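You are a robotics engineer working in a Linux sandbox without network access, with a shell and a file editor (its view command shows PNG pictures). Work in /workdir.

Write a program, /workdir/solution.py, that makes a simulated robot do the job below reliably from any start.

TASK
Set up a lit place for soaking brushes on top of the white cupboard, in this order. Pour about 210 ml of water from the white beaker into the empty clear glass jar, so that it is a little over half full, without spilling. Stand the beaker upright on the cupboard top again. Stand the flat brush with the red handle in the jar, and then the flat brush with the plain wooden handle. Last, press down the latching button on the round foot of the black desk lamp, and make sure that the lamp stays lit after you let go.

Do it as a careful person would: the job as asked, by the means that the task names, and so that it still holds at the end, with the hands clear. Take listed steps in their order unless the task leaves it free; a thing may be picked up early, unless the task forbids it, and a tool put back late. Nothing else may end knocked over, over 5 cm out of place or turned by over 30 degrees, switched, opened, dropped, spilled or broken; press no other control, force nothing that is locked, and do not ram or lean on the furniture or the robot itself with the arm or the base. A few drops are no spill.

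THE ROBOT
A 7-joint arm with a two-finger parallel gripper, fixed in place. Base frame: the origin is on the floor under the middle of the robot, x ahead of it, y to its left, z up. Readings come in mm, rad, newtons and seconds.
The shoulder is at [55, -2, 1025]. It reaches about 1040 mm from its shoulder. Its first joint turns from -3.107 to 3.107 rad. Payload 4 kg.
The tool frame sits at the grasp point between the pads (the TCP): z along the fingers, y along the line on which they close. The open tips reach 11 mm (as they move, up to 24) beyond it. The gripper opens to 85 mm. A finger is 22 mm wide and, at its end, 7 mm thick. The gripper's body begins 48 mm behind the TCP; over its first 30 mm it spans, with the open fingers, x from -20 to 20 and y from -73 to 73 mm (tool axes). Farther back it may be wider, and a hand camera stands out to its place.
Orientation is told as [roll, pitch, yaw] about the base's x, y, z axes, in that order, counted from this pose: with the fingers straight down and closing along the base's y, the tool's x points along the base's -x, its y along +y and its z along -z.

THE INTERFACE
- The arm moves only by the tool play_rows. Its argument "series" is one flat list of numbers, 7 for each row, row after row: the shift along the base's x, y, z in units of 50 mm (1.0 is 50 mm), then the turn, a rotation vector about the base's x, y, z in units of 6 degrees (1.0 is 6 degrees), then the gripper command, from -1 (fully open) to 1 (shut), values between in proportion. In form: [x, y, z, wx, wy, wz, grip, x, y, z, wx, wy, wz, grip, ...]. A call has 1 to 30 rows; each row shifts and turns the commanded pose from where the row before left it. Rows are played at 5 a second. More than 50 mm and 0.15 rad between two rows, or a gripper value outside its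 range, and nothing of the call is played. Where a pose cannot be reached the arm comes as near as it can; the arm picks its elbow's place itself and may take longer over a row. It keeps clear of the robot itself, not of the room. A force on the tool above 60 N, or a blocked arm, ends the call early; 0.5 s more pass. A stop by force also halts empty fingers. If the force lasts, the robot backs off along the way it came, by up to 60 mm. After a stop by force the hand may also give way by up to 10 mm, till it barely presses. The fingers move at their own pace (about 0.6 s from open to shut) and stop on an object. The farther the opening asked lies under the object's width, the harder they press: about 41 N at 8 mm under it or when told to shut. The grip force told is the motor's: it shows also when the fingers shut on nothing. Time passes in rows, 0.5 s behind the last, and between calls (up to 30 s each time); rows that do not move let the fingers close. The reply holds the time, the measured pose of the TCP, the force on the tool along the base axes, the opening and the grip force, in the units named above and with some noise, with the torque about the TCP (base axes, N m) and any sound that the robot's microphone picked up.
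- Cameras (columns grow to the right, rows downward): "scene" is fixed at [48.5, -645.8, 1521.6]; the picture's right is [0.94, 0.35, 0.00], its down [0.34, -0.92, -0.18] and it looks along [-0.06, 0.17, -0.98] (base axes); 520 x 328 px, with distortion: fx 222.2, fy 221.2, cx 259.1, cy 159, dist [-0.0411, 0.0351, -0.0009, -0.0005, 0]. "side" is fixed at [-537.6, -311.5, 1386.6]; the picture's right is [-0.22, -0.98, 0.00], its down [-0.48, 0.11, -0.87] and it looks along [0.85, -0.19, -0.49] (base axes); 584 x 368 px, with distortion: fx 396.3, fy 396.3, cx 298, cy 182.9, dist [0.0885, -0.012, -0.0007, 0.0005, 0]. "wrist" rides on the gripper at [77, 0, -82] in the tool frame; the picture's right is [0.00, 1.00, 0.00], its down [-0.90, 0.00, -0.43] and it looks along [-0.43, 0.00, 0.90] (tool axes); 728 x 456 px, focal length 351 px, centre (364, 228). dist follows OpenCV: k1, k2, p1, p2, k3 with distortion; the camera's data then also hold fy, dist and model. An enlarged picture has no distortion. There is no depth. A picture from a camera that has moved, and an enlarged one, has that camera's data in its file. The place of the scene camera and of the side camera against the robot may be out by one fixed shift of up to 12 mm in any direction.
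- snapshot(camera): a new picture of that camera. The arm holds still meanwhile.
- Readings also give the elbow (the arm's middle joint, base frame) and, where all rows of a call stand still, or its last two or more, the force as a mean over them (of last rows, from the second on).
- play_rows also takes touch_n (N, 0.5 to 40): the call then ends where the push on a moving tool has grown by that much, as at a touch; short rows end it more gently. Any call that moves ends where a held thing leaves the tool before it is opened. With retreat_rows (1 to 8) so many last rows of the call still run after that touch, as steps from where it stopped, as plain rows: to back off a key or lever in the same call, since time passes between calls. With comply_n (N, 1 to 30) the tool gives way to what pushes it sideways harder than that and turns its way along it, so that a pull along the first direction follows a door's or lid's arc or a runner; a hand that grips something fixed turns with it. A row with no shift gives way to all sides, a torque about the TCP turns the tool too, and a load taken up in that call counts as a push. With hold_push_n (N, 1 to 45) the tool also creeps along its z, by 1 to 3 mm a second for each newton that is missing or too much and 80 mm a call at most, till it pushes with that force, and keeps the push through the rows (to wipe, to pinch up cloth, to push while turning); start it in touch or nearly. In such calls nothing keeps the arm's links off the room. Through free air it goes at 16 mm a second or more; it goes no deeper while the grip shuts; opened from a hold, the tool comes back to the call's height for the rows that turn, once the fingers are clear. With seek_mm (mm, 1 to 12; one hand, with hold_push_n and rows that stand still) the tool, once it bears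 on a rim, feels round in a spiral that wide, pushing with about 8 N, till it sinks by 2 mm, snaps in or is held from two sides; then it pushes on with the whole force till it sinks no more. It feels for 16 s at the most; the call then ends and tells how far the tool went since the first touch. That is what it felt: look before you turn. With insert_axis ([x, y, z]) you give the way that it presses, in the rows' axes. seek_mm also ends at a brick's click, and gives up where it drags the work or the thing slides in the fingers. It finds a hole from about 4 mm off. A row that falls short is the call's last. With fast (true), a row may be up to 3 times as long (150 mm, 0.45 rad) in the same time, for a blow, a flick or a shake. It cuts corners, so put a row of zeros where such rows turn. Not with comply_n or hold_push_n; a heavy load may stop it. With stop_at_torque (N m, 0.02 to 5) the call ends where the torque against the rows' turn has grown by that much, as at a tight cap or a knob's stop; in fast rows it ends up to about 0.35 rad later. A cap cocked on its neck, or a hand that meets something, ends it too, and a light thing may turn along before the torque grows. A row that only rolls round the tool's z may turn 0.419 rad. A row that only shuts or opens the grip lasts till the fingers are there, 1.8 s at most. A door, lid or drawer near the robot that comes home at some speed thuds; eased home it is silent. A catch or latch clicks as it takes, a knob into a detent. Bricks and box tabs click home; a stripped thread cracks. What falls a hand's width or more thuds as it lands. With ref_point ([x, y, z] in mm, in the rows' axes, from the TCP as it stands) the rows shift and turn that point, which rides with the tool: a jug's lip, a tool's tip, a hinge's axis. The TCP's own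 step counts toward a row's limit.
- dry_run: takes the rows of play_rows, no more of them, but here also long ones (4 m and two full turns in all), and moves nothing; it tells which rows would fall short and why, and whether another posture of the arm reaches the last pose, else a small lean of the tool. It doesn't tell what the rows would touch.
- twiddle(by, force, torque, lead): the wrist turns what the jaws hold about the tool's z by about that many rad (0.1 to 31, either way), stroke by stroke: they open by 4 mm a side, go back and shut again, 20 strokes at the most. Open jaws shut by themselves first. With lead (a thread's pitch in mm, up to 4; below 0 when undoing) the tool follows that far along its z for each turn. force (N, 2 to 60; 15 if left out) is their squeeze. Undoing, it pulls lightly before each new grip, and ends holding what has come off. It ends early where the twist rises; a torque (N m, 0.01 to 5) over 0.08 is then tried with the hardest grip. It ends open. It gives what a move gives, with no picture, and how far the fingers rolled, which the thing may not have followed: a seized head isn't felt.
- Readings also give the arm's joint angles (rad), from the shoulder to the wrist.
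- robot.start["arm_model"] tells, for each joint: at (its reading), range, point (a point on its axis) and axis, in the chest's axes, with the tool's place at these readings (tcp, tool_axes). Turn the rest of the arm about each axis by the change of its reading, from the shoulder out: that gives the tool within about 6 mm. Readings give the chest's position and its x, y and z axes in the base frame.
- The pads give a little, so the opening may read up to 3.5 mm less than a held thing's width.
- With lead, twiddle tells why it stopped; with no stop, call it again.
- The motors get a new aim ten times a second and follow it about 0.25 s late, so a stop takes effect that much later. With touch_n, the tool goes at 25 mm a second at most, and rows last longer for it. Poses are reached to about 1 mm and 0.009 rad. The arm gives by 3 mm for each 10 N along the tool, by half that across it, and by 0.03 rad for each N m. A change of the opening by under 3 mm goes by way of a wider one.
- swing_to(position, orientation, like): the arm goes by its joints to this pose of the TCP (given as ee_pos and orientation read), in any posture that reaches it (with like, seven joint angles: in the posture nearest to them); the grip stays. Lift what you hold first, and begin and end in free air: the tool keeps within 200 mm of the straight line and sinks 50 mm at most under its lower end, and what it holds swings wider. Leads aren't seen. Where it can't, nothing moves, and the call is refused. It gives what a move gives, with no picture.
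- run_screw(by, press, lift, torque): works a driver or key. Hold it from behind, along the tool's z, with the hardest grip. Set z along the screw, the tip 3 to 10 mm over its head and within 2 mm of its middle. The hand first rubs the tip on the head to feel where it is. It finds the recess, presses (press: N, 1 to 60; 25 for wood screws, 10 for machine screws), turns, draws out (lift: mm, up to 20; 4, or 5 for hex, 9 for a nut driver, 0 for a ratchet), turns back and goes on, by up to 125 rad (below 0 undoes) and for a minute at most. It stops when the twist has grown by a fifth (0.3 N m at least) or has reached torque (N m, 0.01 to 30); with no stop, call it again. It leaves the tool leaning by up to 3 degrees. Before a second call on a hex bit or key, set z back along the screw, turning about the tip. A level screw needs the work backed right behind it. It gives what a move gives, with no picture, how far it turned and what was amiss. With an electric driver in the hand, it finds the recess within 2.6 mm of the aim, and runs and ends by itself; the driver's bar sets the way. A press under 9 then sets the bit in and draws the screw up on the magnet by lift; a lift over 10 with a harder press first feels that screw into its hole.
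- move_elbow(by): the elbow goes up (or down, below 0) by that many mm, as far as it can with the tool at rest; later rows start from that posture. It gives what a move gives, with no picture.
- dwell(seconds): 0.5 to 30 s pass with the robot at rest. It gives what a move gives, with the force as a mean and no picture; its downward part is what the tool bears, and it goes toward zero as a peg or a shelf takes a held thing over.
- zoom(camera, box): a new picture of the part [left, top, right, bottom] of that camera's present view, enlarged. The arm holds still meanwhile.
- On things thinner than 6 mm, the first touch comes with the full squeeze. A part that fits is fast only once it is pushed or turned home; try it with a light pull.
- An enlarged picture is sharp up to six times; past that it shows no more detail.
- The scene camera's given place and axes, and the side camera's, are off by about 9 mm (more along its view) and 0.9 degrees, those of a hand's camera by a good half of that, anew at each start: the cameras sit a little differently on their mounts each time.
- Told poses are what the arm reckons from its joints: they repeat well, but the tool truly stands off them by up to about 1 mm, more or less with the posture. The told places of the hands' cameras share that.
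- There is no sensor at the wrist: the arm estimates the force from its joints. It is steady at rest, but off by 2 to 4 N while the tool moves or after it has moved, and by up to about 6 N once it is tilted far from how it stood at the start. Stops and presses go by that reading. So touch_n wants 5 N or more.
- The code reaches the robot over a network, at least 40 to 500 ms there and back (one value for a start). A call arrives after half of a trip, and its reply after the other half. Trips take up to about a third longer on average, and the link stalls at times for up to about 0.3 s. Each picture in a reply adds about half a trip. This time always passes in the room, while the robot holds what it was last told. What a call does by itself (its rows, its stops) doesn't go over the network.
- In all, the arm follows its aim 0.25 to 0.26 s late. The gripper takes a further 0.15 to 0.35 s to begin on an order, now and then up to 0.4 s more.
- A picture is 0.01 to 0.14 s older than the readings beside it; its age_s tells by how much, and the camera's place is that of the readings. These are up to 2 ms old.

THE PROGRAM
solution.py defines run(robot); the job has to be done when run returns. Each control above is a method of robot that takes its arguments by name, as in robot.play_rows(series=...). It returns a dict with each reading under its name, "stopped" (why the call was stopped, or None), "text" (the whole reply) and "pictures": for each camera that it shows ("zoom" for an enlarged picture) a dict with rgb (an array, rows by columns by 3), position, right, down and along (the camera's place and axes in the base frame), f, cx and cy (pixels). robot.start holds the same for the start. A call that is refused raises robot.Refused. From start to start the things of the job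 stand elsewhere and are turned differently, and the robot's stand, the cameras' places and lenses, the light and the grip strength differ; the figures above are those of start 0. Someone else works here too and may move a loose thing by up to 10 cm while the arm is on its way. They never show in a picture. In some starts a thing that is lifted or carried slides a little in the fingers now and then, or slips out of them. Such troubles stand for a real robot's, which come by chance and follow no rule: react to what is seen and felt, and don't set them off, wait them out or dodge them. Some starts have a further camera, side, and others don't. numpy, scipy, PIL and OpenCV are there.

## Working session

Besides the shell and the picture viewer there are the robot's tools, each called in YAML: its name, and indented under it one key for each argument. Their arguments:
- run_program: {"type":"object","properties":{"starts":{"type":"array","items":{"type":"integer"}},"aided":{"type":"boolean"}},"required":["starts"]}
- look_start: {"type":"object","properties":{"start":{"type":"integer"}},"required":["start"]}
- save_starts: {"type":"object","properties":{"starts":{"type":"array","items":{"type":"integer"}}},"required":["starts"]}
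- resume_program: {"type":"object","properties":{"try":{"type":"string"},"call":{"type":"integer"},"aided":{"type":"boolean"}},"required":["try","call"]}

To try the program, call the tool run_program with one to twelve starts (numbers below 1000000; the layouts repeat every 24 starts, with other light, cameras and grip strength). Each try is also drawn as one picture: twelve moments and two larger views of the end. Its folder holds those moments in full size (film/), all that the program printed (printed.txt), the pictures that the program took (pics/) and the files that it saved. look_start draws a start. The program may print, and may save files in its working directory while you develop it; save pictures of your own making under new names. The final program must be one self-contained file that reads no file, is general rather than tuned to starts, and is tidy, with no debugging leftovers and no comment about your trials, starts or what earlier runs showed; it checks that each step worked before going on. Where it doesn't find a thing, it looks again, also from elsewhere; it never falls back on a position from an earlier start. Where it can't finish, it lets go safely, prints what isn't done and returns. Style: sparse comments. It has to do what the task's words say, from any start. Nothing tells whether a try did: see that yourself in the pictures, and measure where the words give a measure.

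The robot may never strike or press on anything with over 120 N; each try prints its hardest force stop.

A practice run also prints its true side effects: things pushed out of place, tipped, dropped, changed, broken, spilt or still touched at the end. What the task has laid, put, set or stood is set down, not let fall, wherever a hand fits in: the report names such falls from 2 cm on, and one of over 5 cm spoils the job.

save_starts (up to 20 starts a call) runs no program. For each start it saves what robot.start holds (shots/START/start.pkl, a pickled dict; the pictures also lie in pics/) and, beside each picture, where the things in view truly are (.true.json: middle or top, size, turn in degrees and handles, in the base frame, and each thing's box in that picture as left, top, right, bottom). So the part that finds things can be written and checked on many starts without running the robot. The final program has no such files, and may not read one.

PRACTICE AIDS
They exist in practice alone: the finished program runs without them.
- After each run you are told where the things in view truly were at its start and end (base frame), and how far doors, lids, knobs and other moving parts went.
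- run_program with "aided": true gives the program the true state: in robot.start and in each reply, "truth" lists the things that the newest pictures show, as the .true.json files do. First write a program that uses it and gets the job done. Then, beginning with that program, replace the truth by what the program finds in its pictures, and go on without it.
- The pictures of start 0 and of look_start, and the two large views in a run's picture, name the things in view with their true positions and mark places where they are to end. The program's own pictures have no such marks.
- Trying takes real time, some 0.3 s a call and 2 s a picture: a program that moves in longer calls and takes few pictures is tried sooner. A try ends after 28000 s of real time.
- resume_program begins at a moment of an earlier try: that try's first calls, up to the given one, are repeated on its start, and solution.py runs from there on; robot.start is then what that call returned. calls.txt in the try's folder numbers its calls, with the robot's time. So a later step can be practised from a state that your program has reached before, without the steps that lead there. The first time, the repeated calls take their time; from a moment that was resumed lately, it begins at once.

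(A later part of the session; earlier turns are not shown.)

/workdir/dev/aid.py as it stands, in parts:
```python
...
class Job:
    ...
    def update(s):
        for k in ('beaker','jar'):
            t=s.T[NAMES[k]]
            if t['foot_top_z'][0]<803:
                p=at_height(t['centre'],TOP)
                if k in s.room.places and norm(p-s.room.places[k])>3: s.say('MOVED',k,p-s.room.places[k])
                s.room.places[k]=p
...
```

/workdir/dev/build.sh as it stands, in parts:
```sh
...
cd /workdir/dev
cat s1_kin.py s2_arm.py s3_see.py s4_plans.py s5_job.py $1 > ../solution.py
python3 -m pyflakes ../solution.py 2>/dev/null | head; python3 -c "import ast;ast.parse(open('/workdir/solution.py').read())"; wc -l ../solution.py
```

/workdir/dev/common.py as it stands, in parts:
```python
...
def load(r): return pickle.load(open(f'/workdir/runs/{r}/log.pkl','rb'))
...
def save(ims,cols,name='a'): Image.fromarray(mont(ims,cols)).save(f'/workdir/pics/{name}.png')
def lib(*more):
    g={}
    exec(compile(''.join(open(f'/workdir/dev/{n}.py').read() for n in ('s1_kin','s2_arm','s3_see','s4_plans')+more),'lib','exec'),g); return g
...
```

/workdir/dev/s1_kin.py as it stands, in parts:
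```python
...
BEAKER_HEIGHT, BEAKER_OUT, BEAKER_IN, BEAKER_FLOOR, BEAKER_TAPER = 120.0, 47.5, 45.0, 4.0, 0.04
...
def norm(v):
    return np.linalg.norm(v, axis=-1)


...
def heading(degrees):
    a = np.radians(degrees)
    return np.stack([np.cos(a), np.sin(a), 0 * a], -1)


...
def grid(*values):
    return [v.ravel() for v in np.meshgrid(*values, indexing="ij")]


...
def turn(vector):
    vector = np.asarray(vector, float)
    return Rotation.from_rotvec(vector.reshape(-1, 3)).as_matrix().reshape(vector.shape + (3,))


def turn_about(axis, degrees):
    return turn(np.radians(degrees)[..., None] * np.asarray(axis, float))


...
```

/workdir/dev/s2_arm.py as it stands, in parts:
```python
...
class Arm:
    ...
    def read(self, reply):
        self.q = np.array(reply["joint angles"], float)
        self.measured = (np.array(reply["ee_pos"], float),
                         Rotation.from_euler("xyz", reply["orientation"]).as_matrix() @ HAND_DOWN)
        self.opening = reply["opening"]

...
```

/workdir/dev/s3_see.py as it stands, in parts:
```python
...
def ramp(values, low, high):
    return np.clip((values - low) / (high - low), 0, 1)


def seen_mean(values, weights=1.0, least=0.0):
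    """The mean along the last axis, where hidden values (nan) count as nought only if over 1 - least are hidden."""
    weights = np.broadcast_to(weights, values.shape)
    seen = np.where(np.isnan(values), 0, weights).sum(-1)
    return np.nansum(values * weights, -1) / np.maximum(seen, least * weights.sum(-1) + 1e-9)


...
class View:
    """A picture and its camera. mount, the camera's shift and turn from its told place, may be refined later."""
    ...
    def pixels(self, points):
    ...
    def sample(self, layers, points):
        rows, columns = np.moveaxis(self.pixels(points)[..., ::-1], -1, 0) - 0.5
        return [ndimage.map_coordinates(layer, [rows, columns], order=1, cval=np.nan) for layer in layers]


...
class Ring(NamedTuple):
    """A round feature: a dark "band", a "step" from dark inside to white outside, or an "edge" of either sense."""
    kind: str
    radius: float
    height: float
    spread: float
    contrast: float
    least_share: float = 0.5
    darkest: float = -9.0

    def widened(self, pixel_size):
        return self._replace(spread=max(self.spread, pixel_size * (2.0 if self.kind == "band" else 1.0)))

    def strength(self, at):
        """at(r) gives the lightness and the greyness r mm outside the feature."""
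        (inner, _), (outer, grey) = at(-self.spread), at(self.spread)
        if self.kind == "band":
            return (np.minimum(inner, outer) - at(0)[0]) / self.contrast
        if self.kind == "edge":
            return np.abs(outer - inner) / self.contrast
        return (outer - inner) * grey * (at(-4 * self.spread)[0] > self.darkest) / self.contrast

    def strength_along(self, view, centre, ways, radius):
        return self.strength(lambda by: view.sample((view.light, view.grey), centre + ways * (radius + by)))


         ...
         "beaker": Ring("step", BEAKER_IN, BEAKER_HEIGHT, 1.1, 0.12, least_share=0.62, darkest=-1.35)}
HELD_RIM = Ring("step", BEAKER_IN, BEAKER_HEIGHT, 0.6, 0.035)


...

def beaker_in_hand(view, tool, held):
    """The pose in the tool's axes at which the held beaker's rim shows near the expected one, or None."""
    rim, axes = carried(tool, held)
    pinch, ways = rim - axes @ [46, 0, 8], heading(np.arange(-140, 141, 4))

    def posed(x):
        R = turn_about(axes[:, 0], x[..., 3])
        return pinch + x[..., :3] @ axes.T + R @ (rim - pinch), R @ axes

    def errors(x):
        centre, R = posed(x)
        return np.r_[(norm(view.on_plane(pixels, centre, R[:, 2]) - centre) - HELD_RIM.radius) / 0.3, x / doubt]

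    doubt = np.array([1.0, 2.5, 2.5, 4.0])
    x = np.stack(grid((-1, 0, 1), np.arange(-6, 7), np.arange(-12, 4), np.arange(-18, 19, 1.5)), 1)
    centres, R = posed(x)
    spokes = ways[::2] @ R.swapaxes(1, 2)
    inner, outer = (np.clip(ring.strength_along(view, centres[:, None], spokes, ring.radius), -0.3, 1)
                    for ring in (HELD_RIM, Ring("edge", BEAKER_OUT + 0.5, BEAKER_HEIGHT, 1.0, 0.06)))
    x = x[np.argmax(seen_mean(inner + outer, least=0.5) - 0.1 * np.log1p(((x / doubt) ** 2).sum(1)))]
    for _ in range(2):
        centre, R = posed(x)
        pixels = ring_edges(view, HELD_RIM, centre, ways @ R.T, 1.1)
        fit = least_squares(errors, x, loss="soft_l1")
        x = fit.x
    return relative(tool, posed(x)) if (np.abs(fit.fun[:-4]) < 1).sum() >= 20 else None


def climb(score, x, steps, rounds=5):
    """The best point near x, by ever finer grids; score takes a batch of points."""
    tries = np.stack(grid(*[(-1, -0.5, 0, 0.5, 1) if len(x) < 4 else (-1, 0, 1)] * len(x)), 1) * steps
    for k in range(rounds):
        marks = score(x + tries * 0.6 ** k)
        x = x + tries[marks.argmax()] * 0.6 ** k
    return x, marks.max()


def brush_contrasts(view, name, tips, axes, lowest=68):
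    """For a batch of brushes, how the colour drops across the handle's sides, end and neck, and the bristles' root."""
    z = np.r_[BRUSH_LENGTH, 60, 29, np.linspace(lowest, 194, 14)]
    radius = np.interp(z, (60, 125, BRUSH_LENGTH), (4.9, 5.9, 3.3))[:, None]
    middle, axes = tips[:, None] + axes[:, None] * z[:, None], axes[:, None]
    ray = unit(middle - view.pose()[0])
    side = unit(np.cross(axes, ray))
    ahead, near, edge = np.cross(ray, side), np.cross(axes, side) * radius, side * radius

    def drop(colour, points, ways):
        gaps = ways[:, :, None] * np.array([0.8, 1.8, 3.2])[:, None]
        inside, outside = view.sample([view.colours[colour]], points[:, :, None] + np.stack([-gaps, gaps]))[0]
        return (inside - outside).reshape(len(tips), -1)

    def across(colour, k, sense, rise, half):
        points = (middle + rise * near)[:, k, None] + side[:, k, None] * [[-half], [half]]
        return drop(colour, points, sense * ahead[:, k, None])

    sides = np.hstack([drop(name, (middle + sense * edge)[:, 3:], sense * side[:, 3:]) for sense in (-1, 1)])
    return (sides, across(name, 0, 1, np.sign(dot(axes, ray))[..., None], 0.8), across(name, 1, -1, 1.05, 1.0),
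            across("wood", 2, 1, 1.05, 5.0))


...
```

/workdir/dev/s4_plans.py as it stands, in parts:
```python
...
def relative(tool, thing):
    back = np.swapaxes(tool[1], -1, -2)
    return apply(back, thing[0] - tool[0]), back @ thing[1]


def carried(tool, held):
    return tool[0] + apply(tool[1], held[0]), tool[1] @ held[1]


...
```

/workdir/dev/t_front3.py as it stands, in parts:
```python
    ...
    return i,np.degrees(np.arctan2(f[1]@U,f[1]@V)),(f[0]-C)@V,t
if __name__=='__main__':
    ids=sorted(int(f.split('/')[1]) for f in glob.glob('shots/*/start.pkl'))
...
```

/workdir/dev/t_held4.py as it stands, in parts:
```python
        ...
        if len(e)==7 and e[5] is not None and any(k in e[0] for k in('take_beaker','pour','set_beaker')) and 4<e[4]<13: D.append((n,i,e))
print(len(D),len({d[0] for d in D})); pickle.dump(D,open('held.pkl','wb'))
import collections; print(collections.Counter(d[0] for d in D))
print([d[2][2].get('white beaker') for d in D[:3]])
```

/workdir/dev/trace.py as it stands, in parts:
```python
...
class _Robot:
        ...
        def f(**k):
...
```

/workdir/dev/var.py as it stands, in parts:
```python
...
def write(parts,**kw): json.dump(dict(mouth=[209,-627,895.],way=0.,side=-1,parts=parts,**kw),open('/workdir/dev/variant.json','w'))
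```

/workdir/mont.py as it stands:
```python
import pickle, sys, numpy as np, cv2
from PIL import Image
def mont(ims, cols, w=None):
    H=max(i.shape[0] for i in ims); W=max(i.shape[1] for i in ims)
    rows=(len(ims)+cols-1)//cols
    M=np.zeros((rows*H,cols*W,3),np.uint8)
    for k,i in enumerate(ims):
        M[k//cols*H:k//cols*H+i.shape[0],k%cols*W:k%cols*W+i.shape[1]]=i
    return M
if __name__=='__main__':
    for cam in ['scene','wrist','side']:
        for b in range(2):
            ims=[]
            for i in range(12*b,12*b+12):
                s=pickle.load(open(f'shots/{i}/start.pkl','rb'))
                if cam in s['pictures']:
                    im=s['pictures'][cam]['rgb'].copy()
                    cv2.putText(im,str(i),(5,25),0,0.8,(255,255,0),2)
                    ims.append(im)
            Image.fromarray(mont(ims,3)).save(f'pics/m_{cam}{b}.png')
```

```bash
cd /workdir/dev; cat > t_held5.py <<'E'
from common import *
import time
G=lib(); globals().update(G)
D=pickle.load(open('held.pkl','rb'))
def sharp(view, centres, spokes, radius, d=0.5):
    a,b,c,e=(view.sample([view.light], centres+spokes*(radius+k*d))[0] for k in(-3,-1,1,3))
    return np.abs(1.5*(c-b)-0.5*(e-a))
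def new(view, tool, held, CON=0.06, OUT=48.0):
    rim, axes = carried(tool, held)
    pinch, ways = rim - axes @ [46, 0, 8], heading(np.arange(-140, 141, 4))
    doubt = np.array([1.0, 2.5, 2.5, 4.0])
    def posed(x):
        R = turn_about(axes[:, 0], x[..., 3])
        return pinch + x[..., :3] @ axes.T + R @ (rim - pinch), R @ axes
    def marks(x,w):
        centres,R=posed(x); spokes=w@R.swapaxes(1,2)
        return [seen_mean(np.minimum(sharp(view,centres[:,None],spokes,r)/CON,1),least=0.5) for r in(BEAKER_IN,OUT)]
    def score(x,w=ways): return sum(marks(x,w))-0.04*np.log1p(((x/doubt)**2).sum(1))
    x = np.stack(grid((-1, 0, 1), np.arange(-6, 7), np.arange(-12, 4), np.arange(-18, 19, 1.5)), 1)
    s=score(x,ways[::2])
    fits=[climb(score,x[k],[.5,.5,.5,.8],4) for k in np.argsort(-s)[:8]]
    x,m=max(fits,key=lambda f:f[1])
    return relative(tool,posed(x)),x,m,[v[0] for v in marks(x[None],ways)]
if __name__=='__main__':
  OUT=float(sys.argv[1]); last=None
  for n,i,(tag,p,T,tool,op,held,mount) in D:
    if len(sys.argv)>2 and not any(a in n for a in sys.argv[2:]): continue
    v=View(p,mount,tool,op); t=time.time(); h,x,m,ms=new(v,tool,held,OUT=OUT); t=time.time()-t; o=beaker_in_hand(v,tool,held)
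    tr=T.get('white beaker'); c=lambda h:(lambda q:q[0]-q[1][:,2]*60)(carried(tool,h))
    lip=lambda h:h[0]+h[1][:,0]*47.5
    print(n,i,'x',x,'m %.2f'%m,np.round(ms,2),'lip',lip(h).round(1),'old',None if o is None else lip(o).round(1), ('err',(c(h)-tr['centre']).round(1),None if o is None else (c(o)-tr['centre']).round(1)) if tr else '','%.1fs'%t)
E
nproc; python3 t_held5.py 48 149 158 129 150 018_start12 135| sed 's/array//g' | cut -c1-200
```

```text
2
018_start121 10 x [-0.59  0.38 -3.41  2.68] m 1.90 [0.97 0.98] lip [  4.4 -92.2  -2.8] old [  3.8 -92.9  -2.8] ('err', ([-1.4,  3.1, -3. ]), ([-0.5,  3.3, -3.5])) 0.5s
018_start121 11 x [ 0.07 -0.69 -0.37  0.51] m 1.95 [0.99 0.97] lip [  4.2 -93.   -2. ] old [  4.2 -91.4  -4.3] ('err', ([-0.5,  4. , -3.3]), ([-1.1,  2.3, -1.5])) 0.4s
018_start121 12 x [ 0.32 -0.18  0.18  0.46] m 1.97 [0.99 0.98] lip [  4.5 -91.7  -4.3] old [  4.3 -91.8  -4.8] ('err', ([-1.2,  1.4, -2. ]), ([-0.8,  1.3, -1.8])) 0.5s
018_start121 13 x [ 0.38  0.3  -0.27 -0.31] m 1.95 [0.97 0.99] lip [  3.9 -92.1  -4.7] old [  4.2 -91.4  -5.8] ('err', ([-1. ,  1.1, -1.3]), ([-0.5,  0.8, -0.1])) 0.4s
018_start121 14 x [-0.3  -0.2  -0.63 -0.19] m 1.94 [0.94 1.  ] lip [  4.  -91.1  -5.2] old [  4.3 -90.8  -5.6] ('err', ([-1.1,  0.4, -1. ]), ([-1.4,  0.4, -0.6])) 0.5s
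018_start122 10 x [ 0.18  1.61 -1.49  0.2 ] m 1.89 [0.96 0.96] lip [ 6.1 93.  -4.6] old [ 5.8 92.1 -5.8] ('err', ([ 0.2, -1.3, -1.2]), ([ 0.7, -0.5, -0.3])) 0.5s
018_start122 11 x [-0.2  -0.2   0.    0.65] m 1.95 [1.   0.96] lip [ 5.6 91.9 -5.9] old [ 5.1 92.3 -5.2] ('err', ([ 0.3, -0.4,  0.1]), ([-0.5, -0. , -0.7])) 0.5s
018_start122 12 x [-0.09  0.18  1.41  1.31] m 1.91 [1.   0.92] lip [ 5.7 92.3 -6.5] old [ 5.7 92.7 -5.9] ('err', ([ 0.4, -0.7, -0.4]), ([-0.4,  0.3, -1.1])) 0.4s
018_start122 13 x [ 0.12  0.3  -0.23 -0.31] m 1.94 [0.99 0.95] lip [ 5.9 92.8 -5.5] old [ 5.7 92.8 -6. ] ('err', ([ 0.5,  0.5, -0.8]), ([ 0.4,  0.1, -0.6])) 0.5s
018_start122 14 x [-0.5   0.5   0.39  0.51] m 1.94 [0.98 0.97] lip [ 6.3 92.4 -6.2] old [ 5.4 92.1 -5.9] ('err', ([ 0.4, -1.6,  0.6]), ([ 0. , -0.7, -0.1])) 0.5s
018_start124 10 x [-0.69 -1.   -4.59  3.36] m 1.89 [1.   0.96] lip [  4.9 -92.   -1. ] old [  5.  -91.6  -2. ] ('err', ([ 0.3,  3.4, -4.5]), ([ 0.2,  2.6, -3.7])) 0.4s
018_start124 11 x [ 0.    0.    0.11 -1.21] m 1.97 [0.97 1.  ] lip [  4.9 -91.6  -2.2] old [  4.8 -91.6  -2.2] ('err', ([ 1.8,  0. , -3.6]), ([ 1.7,  0.9, -3.7])) 0.5s
018_start124 12 x [-0.39  0.2   1.21 -1.62] m 1.95 [0.99 0.97] lip [  5.2 -91.2  -3.5] old [  5.4 -91.4  -3.4] ('err', ([-0.3, -0.3, -2.6]), ([-0.1,  0.2, -2.6])) 0.5s
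018_start124 13 x [ 0.   -0.57 -0.57  1.21] m 1.97 [0.98 1.  ] lip [  5.6 -91.4  -2.5] old [  5.3 -91.3  -3.1] ('err', ([-0.7,  1.4, -2.9]), ([-0.5,  0.7, -2.6])) 0.4s
018_start124 14 x [-0.18 -0.11 -0.5   1.21] m 1.99 [1. 1.] lip [  5.3 -91.1  -2.6] old [  4.9 -90.6  -3.6] ('err', ([ 0.3,  2. , -2.8]), ([-0.1,  1.5, -2.1])) 0.5s
018_start126 10 x [-0.2   0.   -2.39 -1.01] m 1.97 [1. 1.] lip [ 5.1 92.6 -3.6] old [ 4.7 91.7 -4. ] ('err', ([-1.7,  1.6, -0.9]), ([-1. ,  0.4, -0.8])) 0.5s
018_start126 11 x [ 0.2   0.81  0.59 -0.1 ] m 1.98 [1.   0.99] lip [ 5.7 91.9 -4. ] old [ 5.1 91.5 -4.7] ('err', ([-1. , -0.5, -0.5]), ([-0.6, -0.3, -0.2])) 0.4s
018_start126 12 x [-0.11  0.2  -0.09  0.65] m 1.93 [0.97 0.95] lip [ 5.2 91.4 -4.6] old [ 5.  92.3 -3.4] ('err', ([ 0.2, -1.1, -0.2]), ([-1.2, -0.1, -1.5])) 0.5s
018_start126 13 x [-0.07 -0.5   0.77 -0.22] m 1.92 [0.98 0.95] lip [ 5.1 92.3 -4.3] old [ 4.4 93.6 -2.7] ('err', ([-1.8,  0.2, -1.9]), ([-1.4,  0. , -4.1])) 0.4s
018_start126 14 x [-0.7   1.57 -0.91 -1.62] m 1.97 [1. 1.] lip [ 5.3 92.9 -0.9] old [ 5.2 91.7 -3. ] ('err', ([-1.6,  1.9, -3.3]), ([-0.5,  0.8, -1.7])) 0.4s
018_start127 10 x [-0.21 -1.   -1.79  0.92] m 1.93 [0.98 0.97] lip [  5.6 -92.6  -4.5] old [  5.7 -91.4  -6.3] ('err', ([-2.1,  0.9, -1.9]), ([-1.2, -0.8, -0.2])) 0.4s
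018_start127 11 x [ 0.   -0.31 -0.41  1.11] m 1.95 [0.97 0.98] lip [  6.  -91.4  -5.8] old [  5.8 -91.2  -6.5] ('err', ([-1. ,  0.4, -0.2]), ([-0.6, -0.4,  0.3])) 0.4s
018_start127 12 x [-0.02 -1.    0.52 -2.39] m 1.94 [1.   0.95] lip [  6.7 -91.2  -6.7] old [  5.9 -90.8  -7.4] ('err', ([ 1.7, -2.2,  1. ]), ([ 0.3, -0.6,  1.5])) 0.4s
018_start127 13 x [ 0.5  -1.5  -1.07 -1.5 ] m 1.94 [1.   0.97] lip [  6.7 -91.3  -5.9] old [  5.6 -90.7  -6.8] ('err', ([ 1.2, -0.7,  1. ]), ([ 0.6, -0.3,  1.7])) 0.4s
018_start127 14 x [ 0.38  0.   -0.49 -0.97] m 1.99 [1. 1.] lip [  5.3 -91.1  -6.4] old [  4.7 -91.2  -5.7] ('err', ([-0.7, -1.2,  1.8]), ([-0.4, -1. ,  0.9])) 0.4s
019_start129 10 x [-0.13 -0.3  -2.87  1.47] m 1.83 [0.98 0.89] lip [  5.1 -92.7  -3. ] old [  5.  -91.7  -4.2] ('err', ([ 0.9,  3.1, -2.7]), ([ 0.1,  2.4, -1.7])) 0.5s
019_start129 11 x [-0.07  0.18 -0.2  -0.44] m 1.94 [1.   0.94] lip [  4.6 -91.6  -4.2] old [  4.7 -91.2  -4.4] ('err', ([ 0.4,  2. , -2.2]), ([ 0. ,  1.8, -2. ])) 0.5s
019_start129 12 x [ 0.    0.5   1.69 -1.67] m 1.87 [0.99 0.9 ] lip [  5.1 -91.3  -6.2] old None ('err', ([ 0.2,  0.5, -0.6]), None) 0.5s
019_start129 13 x [ 1.07 -0.07 -0.07  0.12] m 1.89 [0.98 0.93] lip [  4.7 -92.3  -4.3] old [  5.3 -87.9 -10.1] ('err', ([ 0.2,  1.2, -3. ]), ([ 2. , -0.1,  3.8])) 0.5s
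019_start129 14 x [ 1.09 -0.39 -0.09 -7.48] m 1.84 [0.98 0.93] lip [  4.6 -89.  -10.3] old [  5.9 -86.7 -12.5] ('err', ([ 0.1, -2.4,  2.3]), ([-1.5, -4.2,  4.7])) 0.4s
019_start135 10 x [-0.07 -1.   -2.13  0.51] m 1.91 [0.95 0.99] lip [  5.4 -92.7  -4.2] old [  5.3 -91.6  -5.4] ('err', ([ 1.5,  0.4, -2.1]), ([ 0.6, -0.5, -1.1])) 0.4s
019_start135 11 x [-0.07 -0.23 -0.29  0.22] m 1.95 [0.95 1.  ] lip [  5.5 -91.5  -5.1] old [  5.3 -91.4  -5.6] ('err', ([ 0.8,  0.8, -0.9]), ([ 0.8,  0.7, -0.5])) 0.4s
019_start135 12 x [0.32 0.5  0.07 0.02] m 1.91 [0.95 0.96] lip [  4.9 -91.7  -5.9] old [  5.  -91.2  -6.8] ('err', ([ 0.3,  0.3, -0.8]), ([ 0.7, -0. ,  0.1])) 0.5s
019_start135 13 x [ 0.59 -1.   -0.82  2.13] m 1.87 [0.91 0.99] lip [  5.8 -91.8  -5.5] old [  5.3 -91.2  -6.6] ('err', ([-0.2,  0.1, -1.1]), ([ 0.5, -0.6, -0.1])) 0.4s
019_start135 14 x [ 0.32 -0.11 -0.32 -0.99] m 1.97 [0.98 1.  ] lip [  5.2 -91.5  -6.3] old [  5.1 -91.6  -6.6] ('err', ([ 1.3, -1.2, -1.1]), ([ 0.2, -0.1, -0.9])) 0.5s
019_start135 15 x [-0.93 -0.18  0.93 -1.21] m 1.83 [0.9  0.96] lip [  5.5 -90.7  -7.5] old [  5.4 -91.1  -7.4] ('err', ([ 0.7, -0.7,  0.7]), ([ 0.5, -0.3,  0.4])) 0.5s
019_start135 16 x [ 0.2   0.   -1.2  -1.18] m 1.86 [0.87 0.99] lip [  4.8 -91.3  -6.3] old [  5.2 -91.   -7.1] ('err', ([ 0.6, -1.4, -1. ]), ([ 0. , -0.4, -0.2])) 0.4s
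019_start135 17 x [ 1.48 -1.   -1.68  2.78] m 1.82 [0.9  0.98] lip [  5.8 -92.4  -5. ] old [  5.4 -90.6  -7.2] ('err', ([ 1.4,  1.3, -1.2]), ([ 0.2, -0.8,  0.6])) 0.4s
026_start149 10 x [-0.5   2.   -4.5   6.87] m 1.57 [0.88 0.77] lip [ 4.3 92.2 -2.1] old None  0.4s
026_start149 11 x [-0.7   1.5  -4.12  8.18] m 1.65 [0.91 0.83] lip [ 3.9 92.  -2.7] old None  0.5s
026_start149 12 x [ 0.18  1.27 -3.38  6.51] m 1.55 [0.85 0.77] lip [ 4.2 92.9 -3.4] old None  0.4s
026_start149 13 x [-1.21  4.12 -8.29 19.57] m 1.47 [0.83 0.79] lip [ 2.9 91.3  1.9] old None  0.5s
026_start149 14 x [ 0.93  2.   -5.93  5.2 ] m 1.62 [0.87 0.84] lip [ 3.9 93.6 -0.7] old None  0.4s
026_start149 15 x [-0.27  1.   -2.8   3.82] m 1.57 [0.85 0.77] lip [ 4.5 92.5 -3.9] old None  0.4s
026_start149 16 x [-0.89  1.88 -3.8   9.44] m 1.51 [0.87 0.73] lip [ 4.2 91.9 -2.9] old None  0.4s
026_start149 17 x [-1.18  2.07 -4.12  8.27] m 1.63 [0.91 0.81] lip [ 4.4 91.6 -2.5] old [ 2.6 93.3  0.2]  0.4s
032_start150 10 x [-0.52 -1.48 -2.3   0.07] m 1.89 [1.   0.93] lip [  6.3 -92.3  -2.9] old [  6.  -91.4  -3.8]  0.5s
032_start150 11 x [ 0.09 -0.2  -0.09  0.49] m 1.92 [1.   0.92] lip [  6.1 -91.5  -3.6] old [  5.9 -91.3  -4.2]  0.5s
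032_start150 12 x [-0.37 -0.63 -0.02  0.1 ] m 1.93 [0.94 1.  ] lip [  6.4 -90.9  -3.8] old [  6.1 -90.8  -4.5]  0.5s
032_start150 13 x [ 0.19  0.    0.31 -0.48] m 1.95 [0.95 1.  ] lip [  6.2 -91.   -4.8] old [  6.2 -90.8  -5.5]  0.5s
032_start150 14 x [ 0.2  -0.7  -0.7   0.44] m 1.95 [0.98 0.97] lip [  6.4 -90.9  -4.5] old [  6.3 -91.   -4.2]  0.5s
032_start158 10 x [-0.49 -0.32 -0.71 -0.22] m 1.69 [0.92 0.78] lip [  5.3 -92.4  -5.9] old None  0.5s
032_start158 11 x [-0.32 -0.8  -1.11 -0.22] m 1.73 [0.92 0.83] lip [  5.5 -92.5  -5.3] old [  5.5 -91.9  -6.9]  0.5s
032_start158 12 x [ 0.39 -1.   -1.39  1.33] m 1.67 [0.9 0.8] lip [  6.  -92.2  -5.1] old [  6.  -91.8  -7. ]  0.5s
032_start158 13 x [ 0.19  0.8  -0.12 -1.67] m 1.70 [0.93 0.78] lip [  5.  -92.   -7.3] old [  5.3 -91.6  -7.5]  0.5s
032_start158 14 x [ 0.43 -0.5  -1.73  1.16] m 1.68 [0.9 0.8] lip [  5.2 -91.9  -5.7] old [  3.6 -90.4  -3.9]  0.4s
032_start158 15 x [ 0.91 -0.11  2.12  6.22] m 1.61 [0.82 0.86] lip [  5.1 -91.3  -5.6] old None  0.5s
032_start158 16 x [1.13 0.8  3.37 8.2 ] m 1.58 [0.92 0.75] lip [  4.8 -91.6  -6.9] old [  3.6 -90.5  -4.2]  0.5s
032_start158 17 x [ 1.41 -0.12  0.82  6.24] m 1.66 [0.85 0.87] lip [  4.8 -91.9  -4.6] old [  3.6 -90.8  -2.1]  0.5s
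```

```bash
cd /workdir/dev; cat > t_held6.py <<'E'
from t_held5 import *
ims=[]
for n,i,(tag,p,T,tool,op,held,mount) in D:
    if f'{n}:{i}' not in sys.argv[1:]: continue
    v=View(p,mount,tool,op); h,x,m,ms=new(v,tool,held,CON=0.12); c,R=carried(tool,h); print(n,i,x,m,ms)
    P=c+(heading(np.arange(-150,150,.4))@R.T)[None]*np.arange(38,54,.08)[:,None,None]
    uv=(v.pixels(P)-.5).astype(np.float32); im=cv2.remap(p['rgb'],uv[...,0],uv[...,1],cv2.INTER_LINEAR)
    im=np.clip(im*(220/np.percentile(im,97)),0,255).astype(np.uint8); im[87,::12]=im[125,::12]=(255,0,0); ims.append(im)
save(ims,2)
E
python3 t_held6.py 026_start149:10 026_start149:11 026_start149:13 026_start149:17 032_start158:10 032_start158:15 019_start129:12 032_start150:12 018_start121:10 018_start121:13
```

```text
018_start121 10 [-0.62  0.32 -3.38  2.11] 1.7389099000427293 [np.float64(0.9086396801082984), np.float64(0.8804540086699568)]
018_start121 13 [ 0.02  0.   -0.02 -0.29] 1.8109816047872562 [np.float64(0.9191800789988559), np.float64(0.8920268101824654)]
019_start129 12 [-0.21  0.59  1.91 -2.13] 1.6177981783701325 [np.float64(0.8870613192734511), np.float64(0.757832781970501)]
026_start149 10 [-0.31  1.32 -2.87  3.8 ] 1.4881798580572645 [np.float64(0.8295712930401986), np.float64(0.7098002198516341)]
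026_start149 11 [-0.68  1.   -2.62  4.57] 1.5196132269681968 [np.float64(0.8341952906293005), np.float64(0.7411176209509643)]
026_start149 13 [-0.98  0.31  0.57  1.45] 1.2997879590486516 [np.float64(0.7110536797165377), np.float64(0.6195356806854228)]
026_start149 17 [-0.79  1.93 -4.02  6.87] 1.5508716209947095 [np.float64(0.8483779778543772), np.float64(0.7844197716290509)]
032_start150 12 [-0.2  -0.69 -0.19  0.65] 1.8328590142815828 [np.float64(0.8384199408895295), np.float64(1.0)]
032_start158 10 [-0.27 -0.23 -0.73 -0.61] 1.5097029934124067 [np.float64(0.7905158475868087), np.float64(0.7261520970250809)]
032_start158 15 [1.   0.3  3.61 7.7 ] 1.4251643278083317 [np.float64(0.7845223428276861), np.float64(0.7228452374194251)]
```

View /workdir/pics/a.png

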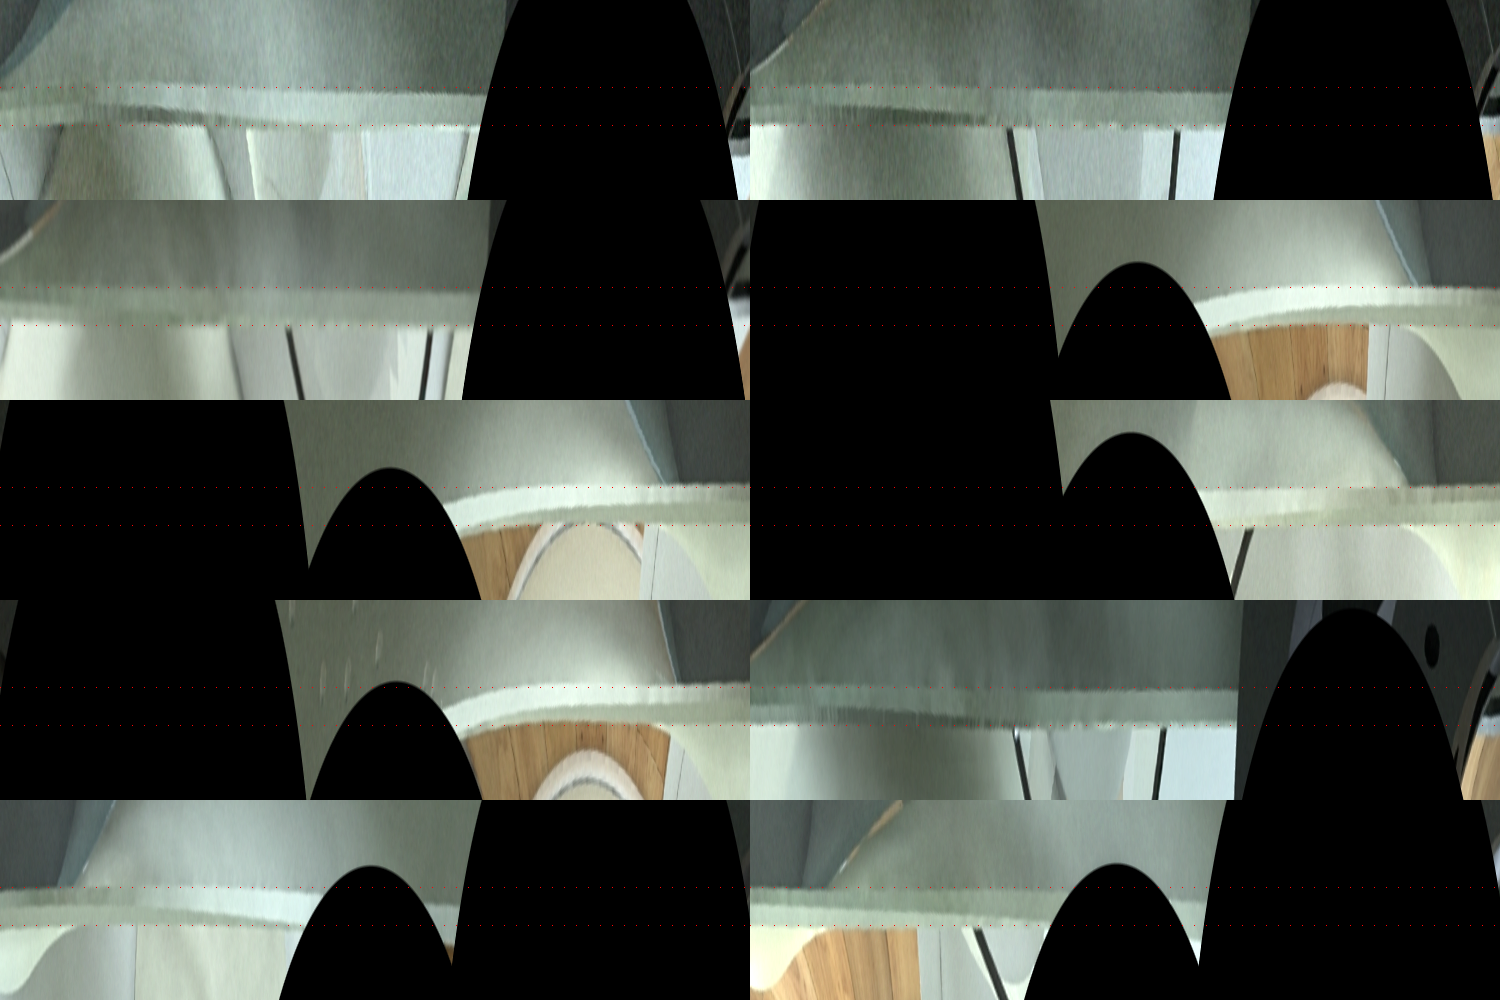

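```bash
cd /workdir/dev; python3 - <<'E'
import pickle,glob,json
print({('dist' in json.load(open(f)), json.load(open(f)).get('f')) for f in glob.glob('/workdir/shots/*/pics/*wrist.json')})
E
grep -h "plan_beaker" ../runs/026_start149/out.txt ../runs/032_start158/out.txt ../runs/019_start135/out.txt ../runs/032_start150/out.txt | cut -c1-150;  grep -h "fit_mount" ../runs/026_start149/out.txt ../runs/032_start158/out.txt ../runs/019_start135/out.txt ../runs/032_start150/out.txt | cut -c1-150
cat > t_held7.py <<'E'
from t_held5 import *
def new2(view, tool, held, CON=0.12, OUT=48.0, IN=45.2):
    rim, axes = carried(tool, held)
    pinch, ways = rim - axes @ [46, 0, 8], heading(np.arange(-140, 141, 4))
    doubt = np.array([1.0, 2.5, 2.5, 4.0, 2.0])
    def posed(x):
        R = turn(np.radians(x[..., 3:]) @ axes.T[:2])
        return pinch + x[..., :3] @ axes.T + R @ (rim - pinch), R @ axes
    def marks(x,w):
        centres,R=posed(x); spokes=w@R.swapaxes(1,2)
        return [seen_mean(np.minimum(sharp(view,centres[:,None],spokes,r)/CON,1),least=0.5) for r in(IN,OUT)]
    def score(x,w=ways): return sum(marks(x,w))-0.04*np.log1p(((x/doubt)**2).sum(1))
    x = np.stack(grid((-1, 0, 1), np.arange(-6, 7), np.arange(-12, 4), np.arange(-18, 19, 1.5),(-2,0,2)), 1)
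    s=score(x,ways[::2])
    fits=[climb(score,x[k],[.5,.5,.5,.8,.8],5) for k in np.argsort(-s)[:8]]
    x,m=max(fits,key=lambda f:f[1])
    return relative(tool,posed(x)),x,m,[v[0] for v in marks(x[None],ways)]
if __name__=='__main__':
  ims=[]
  for n,i,(tag,p,T,tool,op,held,mount) in D:
    if f'{n}:{i}' not in sys.argv[1:]: continue
    v=View(p,mount,tool,op); h,x,m,ms=new2(v,tool,held); c,R=carried(tool,h); print(n,i,x,m,np.round(ms,2),h[0]+h[1][:,0]*47.5)
    P=c+(heading(np.arange(-150,150,.4))@R.T)[None]*np.arange(38,54,.08)[:,None,None]
    uv=(v.pixels(P)-.5).astype(np.float32); im=cv2.remap(p['rgb'],uv[...,0],uv[...,1],cv2.INTER_LINEAR)
    im=np.clip(im*(220/np.percentile(im,97)),0,255).astype(np.uint8); im[87,::12]=im[125,::12]=(255,0,0); ims.append(im)
  save(ims,2)
E
python3 t_held7.py 026_start149:10 026_start149:11 026_start149:13 026_start149:17 032_start158:10 032_start158:15 019_start129:12 032_start150:12 018_start121:10 018_start121:13
```

```text
{(False, 351.1)}
   39   = plan_beaker  -> ((410,1,25),[-1.23  0.16  0.    1.88 -0.32  0.75  0.73],-3.69) 
   46   = plan_beaker  -> ((240,-1,25),[-1.6   0.11  0.    1.94 -0.48  0.93  1.33],-6.58) 
   39   = plan_beaker  -> ((200,-1,25),[-1.    0.36  0.    1.61  0.13  0.75 -0.3 ],-5.51) 
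   36   = plan_beaker  -> ((250,-1,35),[-1.28  0.33  0.    1.77 -0.71  0.79  1.37],-48.53) 
   29  = fit_mount (((V0,band37,<(90, 2)> -> [-4.06 -4.42 10.67 -0.   -0.   -0.  ] 
   38  = fit_mount (((V0,band37,<(80, 2)> -> [ 3.58  0.02 10.75 -0.01 -0.    0.  ] 
   29  = fit_mount (((V0,band37,<(88, 2)> -> [ 6.39  0.35  6.09 -0.01 -0.01  0.01] 
   28  = fit_mount (((V1,band37,<(71, 2)> -> [ 0.52  5.72 -2.23 -0.01 -0.    0.  ] 
018_start121 10 [-0.68  0.5  -1.98  2.83  0.91] 1.7733750495952836 [0.91 0.91] [  4.27 -92.2   -2.85]
018_start121 13 [-0.04  0.35 -0.73 -0.48 -0.58] 1.8432642540279682 [0.92 0.93] [  4.12 -91.65  -5.19]
019_start129 12 [-0.2   0.76  1.87 -2.34  0.1 ] 1.6412756874824859 [0.9  0.77] [  4.82 -91.11  -6.46]
026_start149 10 [-0.39  1.86 -4.64  6.24 -0.22] 1.4980221219718315 [0.84 0.74] [ 4.36 92.31 -2.31]
026_start149 11 [-0.62  1.11 -2.69  5.03  0.48] 1.5257210401586518 [0.83 0.75] [ 4.22 92.21 -3.28]
026_start149 13 [-0.64  1.   -2.86  6.   -0.68] 1.2696323965576293 [0.73 0.61] [ 4.65 92.1  -4.98]
026_start149 17 [-0.88  1.8  -3.68  7.47  0.19] 1.5593612708777382 [0.86 0.79] [ 4.3  91.89 -2.65]
032_start150 12 [-0.3  -0.39 -0.38 -0.05 -0.17] 1.8290350263045585 [0.85 0.98] [  6.16 -90.96  -3.89]
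032_start158 10 [-0.56 -0.18 -0.68 -0.72  0.  ] 1.5066460851003693 [0.81 0.71] [  5.09 -92.32  -5.99]
032_start158 15 [ 1.14 -0.14  3.31  8.81  0.12] 1.4438991227055298 [0.79 0.74] [  5.66 -91.63  -6.42]
```

View /workdir/pics/a.png

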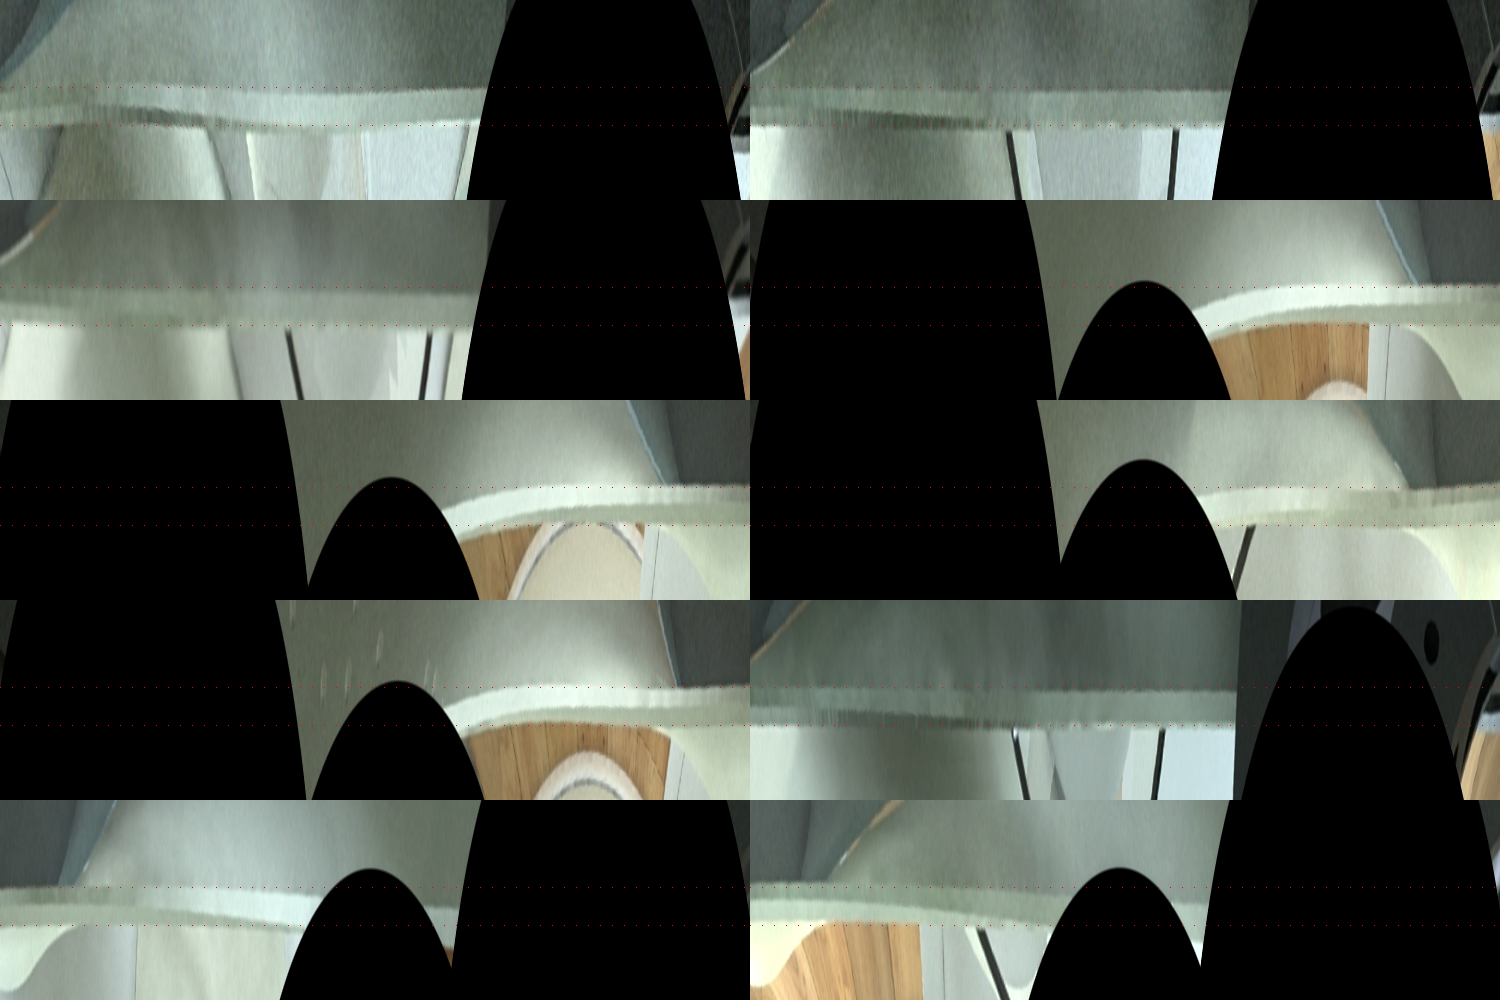

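```bash
cd /workdir/dev; cat > t_held8.py <<'E'
from t_held5 import *
def new3(view, tool, held, CON=0.12, OUT=47.9, IN=45.2, W=0.06):
    rim, axes = carried(tool, held)
    pinch, ways = rim - axes @ [46, 0, 8], heading(np.arange(-140, 141, 4))
    doubt = np.array([1.0, 2.5, 2.5, 3.0])
    def posed(x):
        R = turn_about(axes[:, 0], x[..., 3])
        return pinch + x[..., :3] @ axes.T + R @ (rim - pinch), R @ axes
    def score(x,w=ways):
        centres,R=posed(x); spokes=w@R.swapaxes(1,2)
        return sum(seen_mean(np.minimum(sharp(view,centres[:,None],spokes,r)/CON,1),least=0.5) for r in(IN,OUT))-W*np.log1p(((x/doubt)**2).sum(1))
    x = np.stack(grid((-1, 0, 1), np.arange(-6, 7), np.arange(-12, 4), np.arange(-18, 19, 1.5)), 1)
    s=score(x,ways[::2])
    fits=[climb(score,x[k],[.5,.5,.5,.8],5) for k in np.argsort(-s)[:8]]
    x,m=max(fits,key=lambda f:f[1])
    return relative(tool,posed(x)),x,m
kw=eval('dict(%s)'%(sys.argv[1] if len(sys.argv)>1 else ''))
rng=np.random.default_rng(1); R=[]; last=None
def tilt(h,tool): return np.degrees(np.arccos(carried(tool,h)[1][2,2]))
for n,i,(tag,p,T,tool,op,held,mount) in D:
    v=View(p,mount,tool,op)
    if n!=last: hn=ho=held; last=n
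    hn,x,m=new3(v,tool,hn,**kw); ho=beaker_in_hand(v,tool,ho) or ho
    a=np.radians(rng.uniform(-12,12)); pinch=hn[0]-hn[1]@[46,0,8]; Q=turn(hn[1][:,0]*a); wrong=(pinch+Q@(hn[0]-pinch)+hn[1]@[0,rng.uniform(-4,4),rng.uniform(0,8)],Q@hn[1])
    hw,xw,mw=new3(v,tool,wrong,**kw); hwo=beaker_in_hand(v,tool,wrong) or wrong
    c=lambda h:(lambda q:q[0]-q[1][:,2]*60)(carried(tool,h)); tr=T.get('white beaker')
    e=[norm(c(h)-tr['centre']) if tr else np.nan for h in(hn,ho,hw,hwo)]
    R.append((m,mw,norm(c(hn)-c(ho)),norm(c(hn)-c(hw)),norm(c(ho)-c(hwo)),*e))
    if max(R[-1][2:4])>5.5 or m<1.3: print(n,i,x,np.round(R[-1],1))
R=np.array(R); print('m mw new-old new-wrong old-wrong | err new old newW oldW')
for q in(0,50,90,100): print(q,np.nanpercentile(R,q,axis=0))
E
python3 t_held8.py & python3 t_held8.py "CON=0.16,W=0.1" > /tmp/o2; wait; cat /tmp/o2
```

```text
019_start129 14 [ 0.47 -0.11  0.76 -6.46] [1.6 1.6 8.2 0.4 1.  2.  6.5 2.4 5.5]
026_start149 12 [ 0.14  0.12 -0.82  2.6 ] [1.4 1.2 7.2 9.4 7.4 nan nan nan nan]
026_start149 13 [-0.5   0.43 -1.3   2.58] [ 1.3  1.2 10.2  0.2 17.4  nan  nan  nan  nan]
026_start149 14 [ 0.21  0.24 -0.21 -0.92] [ 1.6  1.5  9.8  0.7 12.1  nan  nan  nan  nan]
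026_start149 15 [-0.24 -0.3   0.24  0.32] [ 1.4  1.3  9.7  1.6 11.6  nan  nan  nan  nan]
026_start149 16 [-0.05  0.    0.49 -0.42] [1.3 1.3 9.1 7.  2.5 nan nan nan nan]
032_start155 11 [-0.07  0.07 -0.23  0.73] [1.6 1.6 9.5 1.3 6.6 nan nan nan nan]
032_start158 14 [-0.2 -0.5 -0.8  0.8] [1.6 1.5 9.3 0.3 4.  nan nan nan nan]
032_start158 15 [ 0.2  -0.2   0.36  0.22] [ 1.6  1.4  9.4  2.1 21.5  nan  nan  nan  nan]
032_start158 16 [ 0.24  1.   -0.3  -0.89] [ 1.5  1.3  9.7  2.6 12.7  nan  nan  nan  nan]
032_start158 17 [-0.38 -1.12 -0.12  0.48] [ 1.6  1.4 11.3  1.7 20.7  nan  nan  nan  nan]
032_start159 14 [ 0.32  0.18 -0.02  0.62] [1.6 1.4 5.5 0.3 0.5 nan nan nan nan]
m mw new-old new-wrong old-wrong | err new old newW oldW
0 [1.29 1.21 0.09 0.02 0.01 0.53 0.47 0.32 0.42]
50 [1.78 1.69 1.54 1.06 0.48 1.77 1.75 1.52 1.7 ]
90 [1.92 1.84 4.52 2.83 5.05 3.4  4.31 3.48 3.88]
100 [ 2.    1.95 11.27  9.41 21.5   5.97  6.5   5.96 14.35]
019_start129 10 [-0.74  0.14 -2.76  1.1 ] [1.2 1.2 0.9 4.  0.3 3.7 3.  2.1 2.7]
019_start129 13 [-0.35  0.29 -0.21 -0.34] [1.6 1.3 6.  0.8 0.6 2.2 4.3 1.6 4.9]
019_start129 14 [ 0.21 -0.14  0.97 -6.7 ] [1.4 1.4 8.6 0.  1.  2.4 6.5 2.4 5.5]
026_start146 12 [ 0.62 -0.61 -0.82  3.68] [1.3 1.2 2.2 1.2 4.4 nan nan nan nan]
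026_start147 14 [-0.5   0.54 -0.56 -1.26] [1.3 1.3 1.5 0.5 0.6 nan nan nan nan]
026_start149 12 [-0.11  0.    0.74  0.87] [ 1.2  1.   4.  13.6 10.5  nan  nan  nan  nan]
026_start149 13 [ 0.39 -0.18 -0.21 -0.05] [ 1.1  1.   3.8  4.7 11.4  nan  nan  nan  nan]
026_start149 15 [-0.06  0.   -0.54  0.98] [1.2 1.1 5.7 1.8 7.9 nan nan nan nan]
026_start149 16 [ 0.03  0.   -0.14  0.65] [1.1 1.1 6.2 6.3 1.5 nan nan nan nan]
026_start149 17 [-0.33  0.5  -0.94  1.4 ] [1.5 1.4 4.4 8.  2.7 nan nan nan nan]
032_start155 11 [-0.15  0.28 -0.03  0.78] [1.5 1.4 9.2 1.2 5.9 nan nan nan nan]
032_start158 13 [ 0.44  0.32  0.62 -0.32] [1.3 1.1 2.4 6.3 1.3 nan nan nan nan]
032_start158 14 [-0.19  0.2  -0.81 -0.53] [1.4 1.3 9.3 0.1 3.9 nan nan nan nan]
032_start158 15 [-0.21 -0.06  1.14  1.06] [ 1.4  1.2 10.3  5.2 22.6  nan  nan  nan  nan]
032_start158 16 [-0.29  0.93  0.23 -0.8 ] [ 1.3  1.1 10.6 10.4 12.6  nan  nan  nan  nan]
032_start158 17 [-0.49 -0.89 -0.5  -1.41] [ 1.5  1.2 10.8  1.  20.8  nan  nan  nan  nan]
m mw new-old new-wrong old-wrong | err new old newW oldW
0 [1.08 1.   0.17 0.02 0.02 0.67 0.47 0.34 0.49]
50 [1.66 1.49 1.46 1.2  0.46 1.99 1.75 1.56 1.65]
90 [1.86 1.7  3.79 3.27 4.83 4.18 4.31 3.41 3.82]
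100 [ 1.99  1.9  10.85 13.61 22.59  5.8   6.5   6.34 15.16]
```

```bash
cd /workdir/dev; cp s3_see.py bak1/s3_see_c.py; python3 - <<'E'
s=open('s3_see.py').read()
a=s.index('def beaker_in_hand('); b=s.index('def climb(')
c=s.index('def brush_contrasts(')
climb=s[b:c]
new='''def beaker_in_hand(view, tool, held):
    """The pose in the tool's axes at which the two sharp edges of the held beaker's rim show best, or None."""
    rim, axes = carried(tool, held)
    pinch, ways = rim - axes @ [46, 0, 8], heading(np.arange(-140, 141, 4))
    radii = np.add.outer([BEAKER_IN + 0.2, BEAKER_OUT + 0.4], [-1.5, -0.5, 0.5, 1.5])

    def posed(x):
        R = turn_about(axes[:, 0], x[..., 3])
        return pinch + x[..., :3] @ axes.T + R @ (rim - pinch), R @ axes

    def score(x, every=1):
        centres, R = posed(x)
        spokes = (ways[::every] @ R.swapaxes(1, 2))[:, None, :, None]
        light = view.sample([view.light], centres[:, None, None, None] + spokes * radii[:, None, :, None])[0]
        sharpness = ramp(np.abs(light @ [1, -3, 3, -1]), 0, 0.24)
        return seen_mean(sharpness, least=0.5).mean(1) - 0.03 * np.log1p(((x / [1, 2.5, 2.5, 3]) ** 2).sum(1))

    x = np.stack(grid((-1, 0, 1), np.arange(-6, 7), np.arange(-12, 4), np.arange(-18, 19, 1.5)), 1)
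    fits = [climb(score, x[k], [0.5, 0.5, 0.5, 0.8]) for k in np.argsort(-score(x, 2))[:8]]
    x, mark = max(fits, key=lambda fit: fit[1])
    return relative(tool, posed(x)) if mark > 0.55 else None


'''
s=s[:a]+climb+new+s[c:]
s=s.replace('''HELD_RIM = Ring("step", BEAKER_IN, BEAKER_HEIGHT, 0.6, 0.035)\n''','')
s=s.replace('''        if self.kind == "edge":
            return np.abs(outer - inner) / self.contrast
''','')
s=s.replace('''A round feature: a dark "band", a "step" from dark inside to white outside, or an "edge" of either sense.''','''A round feature: a dark "band", or a "step" from dark inside to white outside.''')
open('s3_see.py','w').write(s)
E
cat > t_held9.py <<'E'
from common import *
import time
globals().update(lib()); D=pickle.load(open('held.pkl','rb')); ims=[]; last=None; errs=[]
for n,i,(tag,p,T,tool,op,held,mount) in D:
    v=View(p,mount,tool,op)
    if n!=last: h=held; last=n
    t=time.time(); g=beaker_in_hand(v,tool,h); t=time.time()-t
    if g is None: print('None',n,i)
    h=g or h; tr=T.get('white beaker'); c,R=carried(tool,h)
    if tr: errs.append(norm(c-R[:,2]*60-tr['centre']))
    if f'{n}:{i}' in sys.argv[1:]:
        im=cv2.resize(p['rgb'],None,fx=2,fy=2,interpolation=cv2.INTER_CUBIC); im=np.clip(im*1.5,0,255).astype(np.uint8)
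        for rad,col in ((45,(255,0,0)),(47.9,(0,0,255))):
            for u in v.pixels(c+heading(np.arange(0,360,3.))@R.T*rad): cv2.circle(im,tuple((u*2).astype(int)),1,col,-1)
        ims.append(im[300:,700:] if v.pixels(c)[0]>364 else im[300:,:756])
print(np.percentile(errs,[50,90,100]),t); save(ims,2)
E
python3 t_held9.py 032_start155:11 026_start149:13 032_start158:15 019_start129:14
```

```text
[1.77 3.4  5.97] 0.45110249519348145
```

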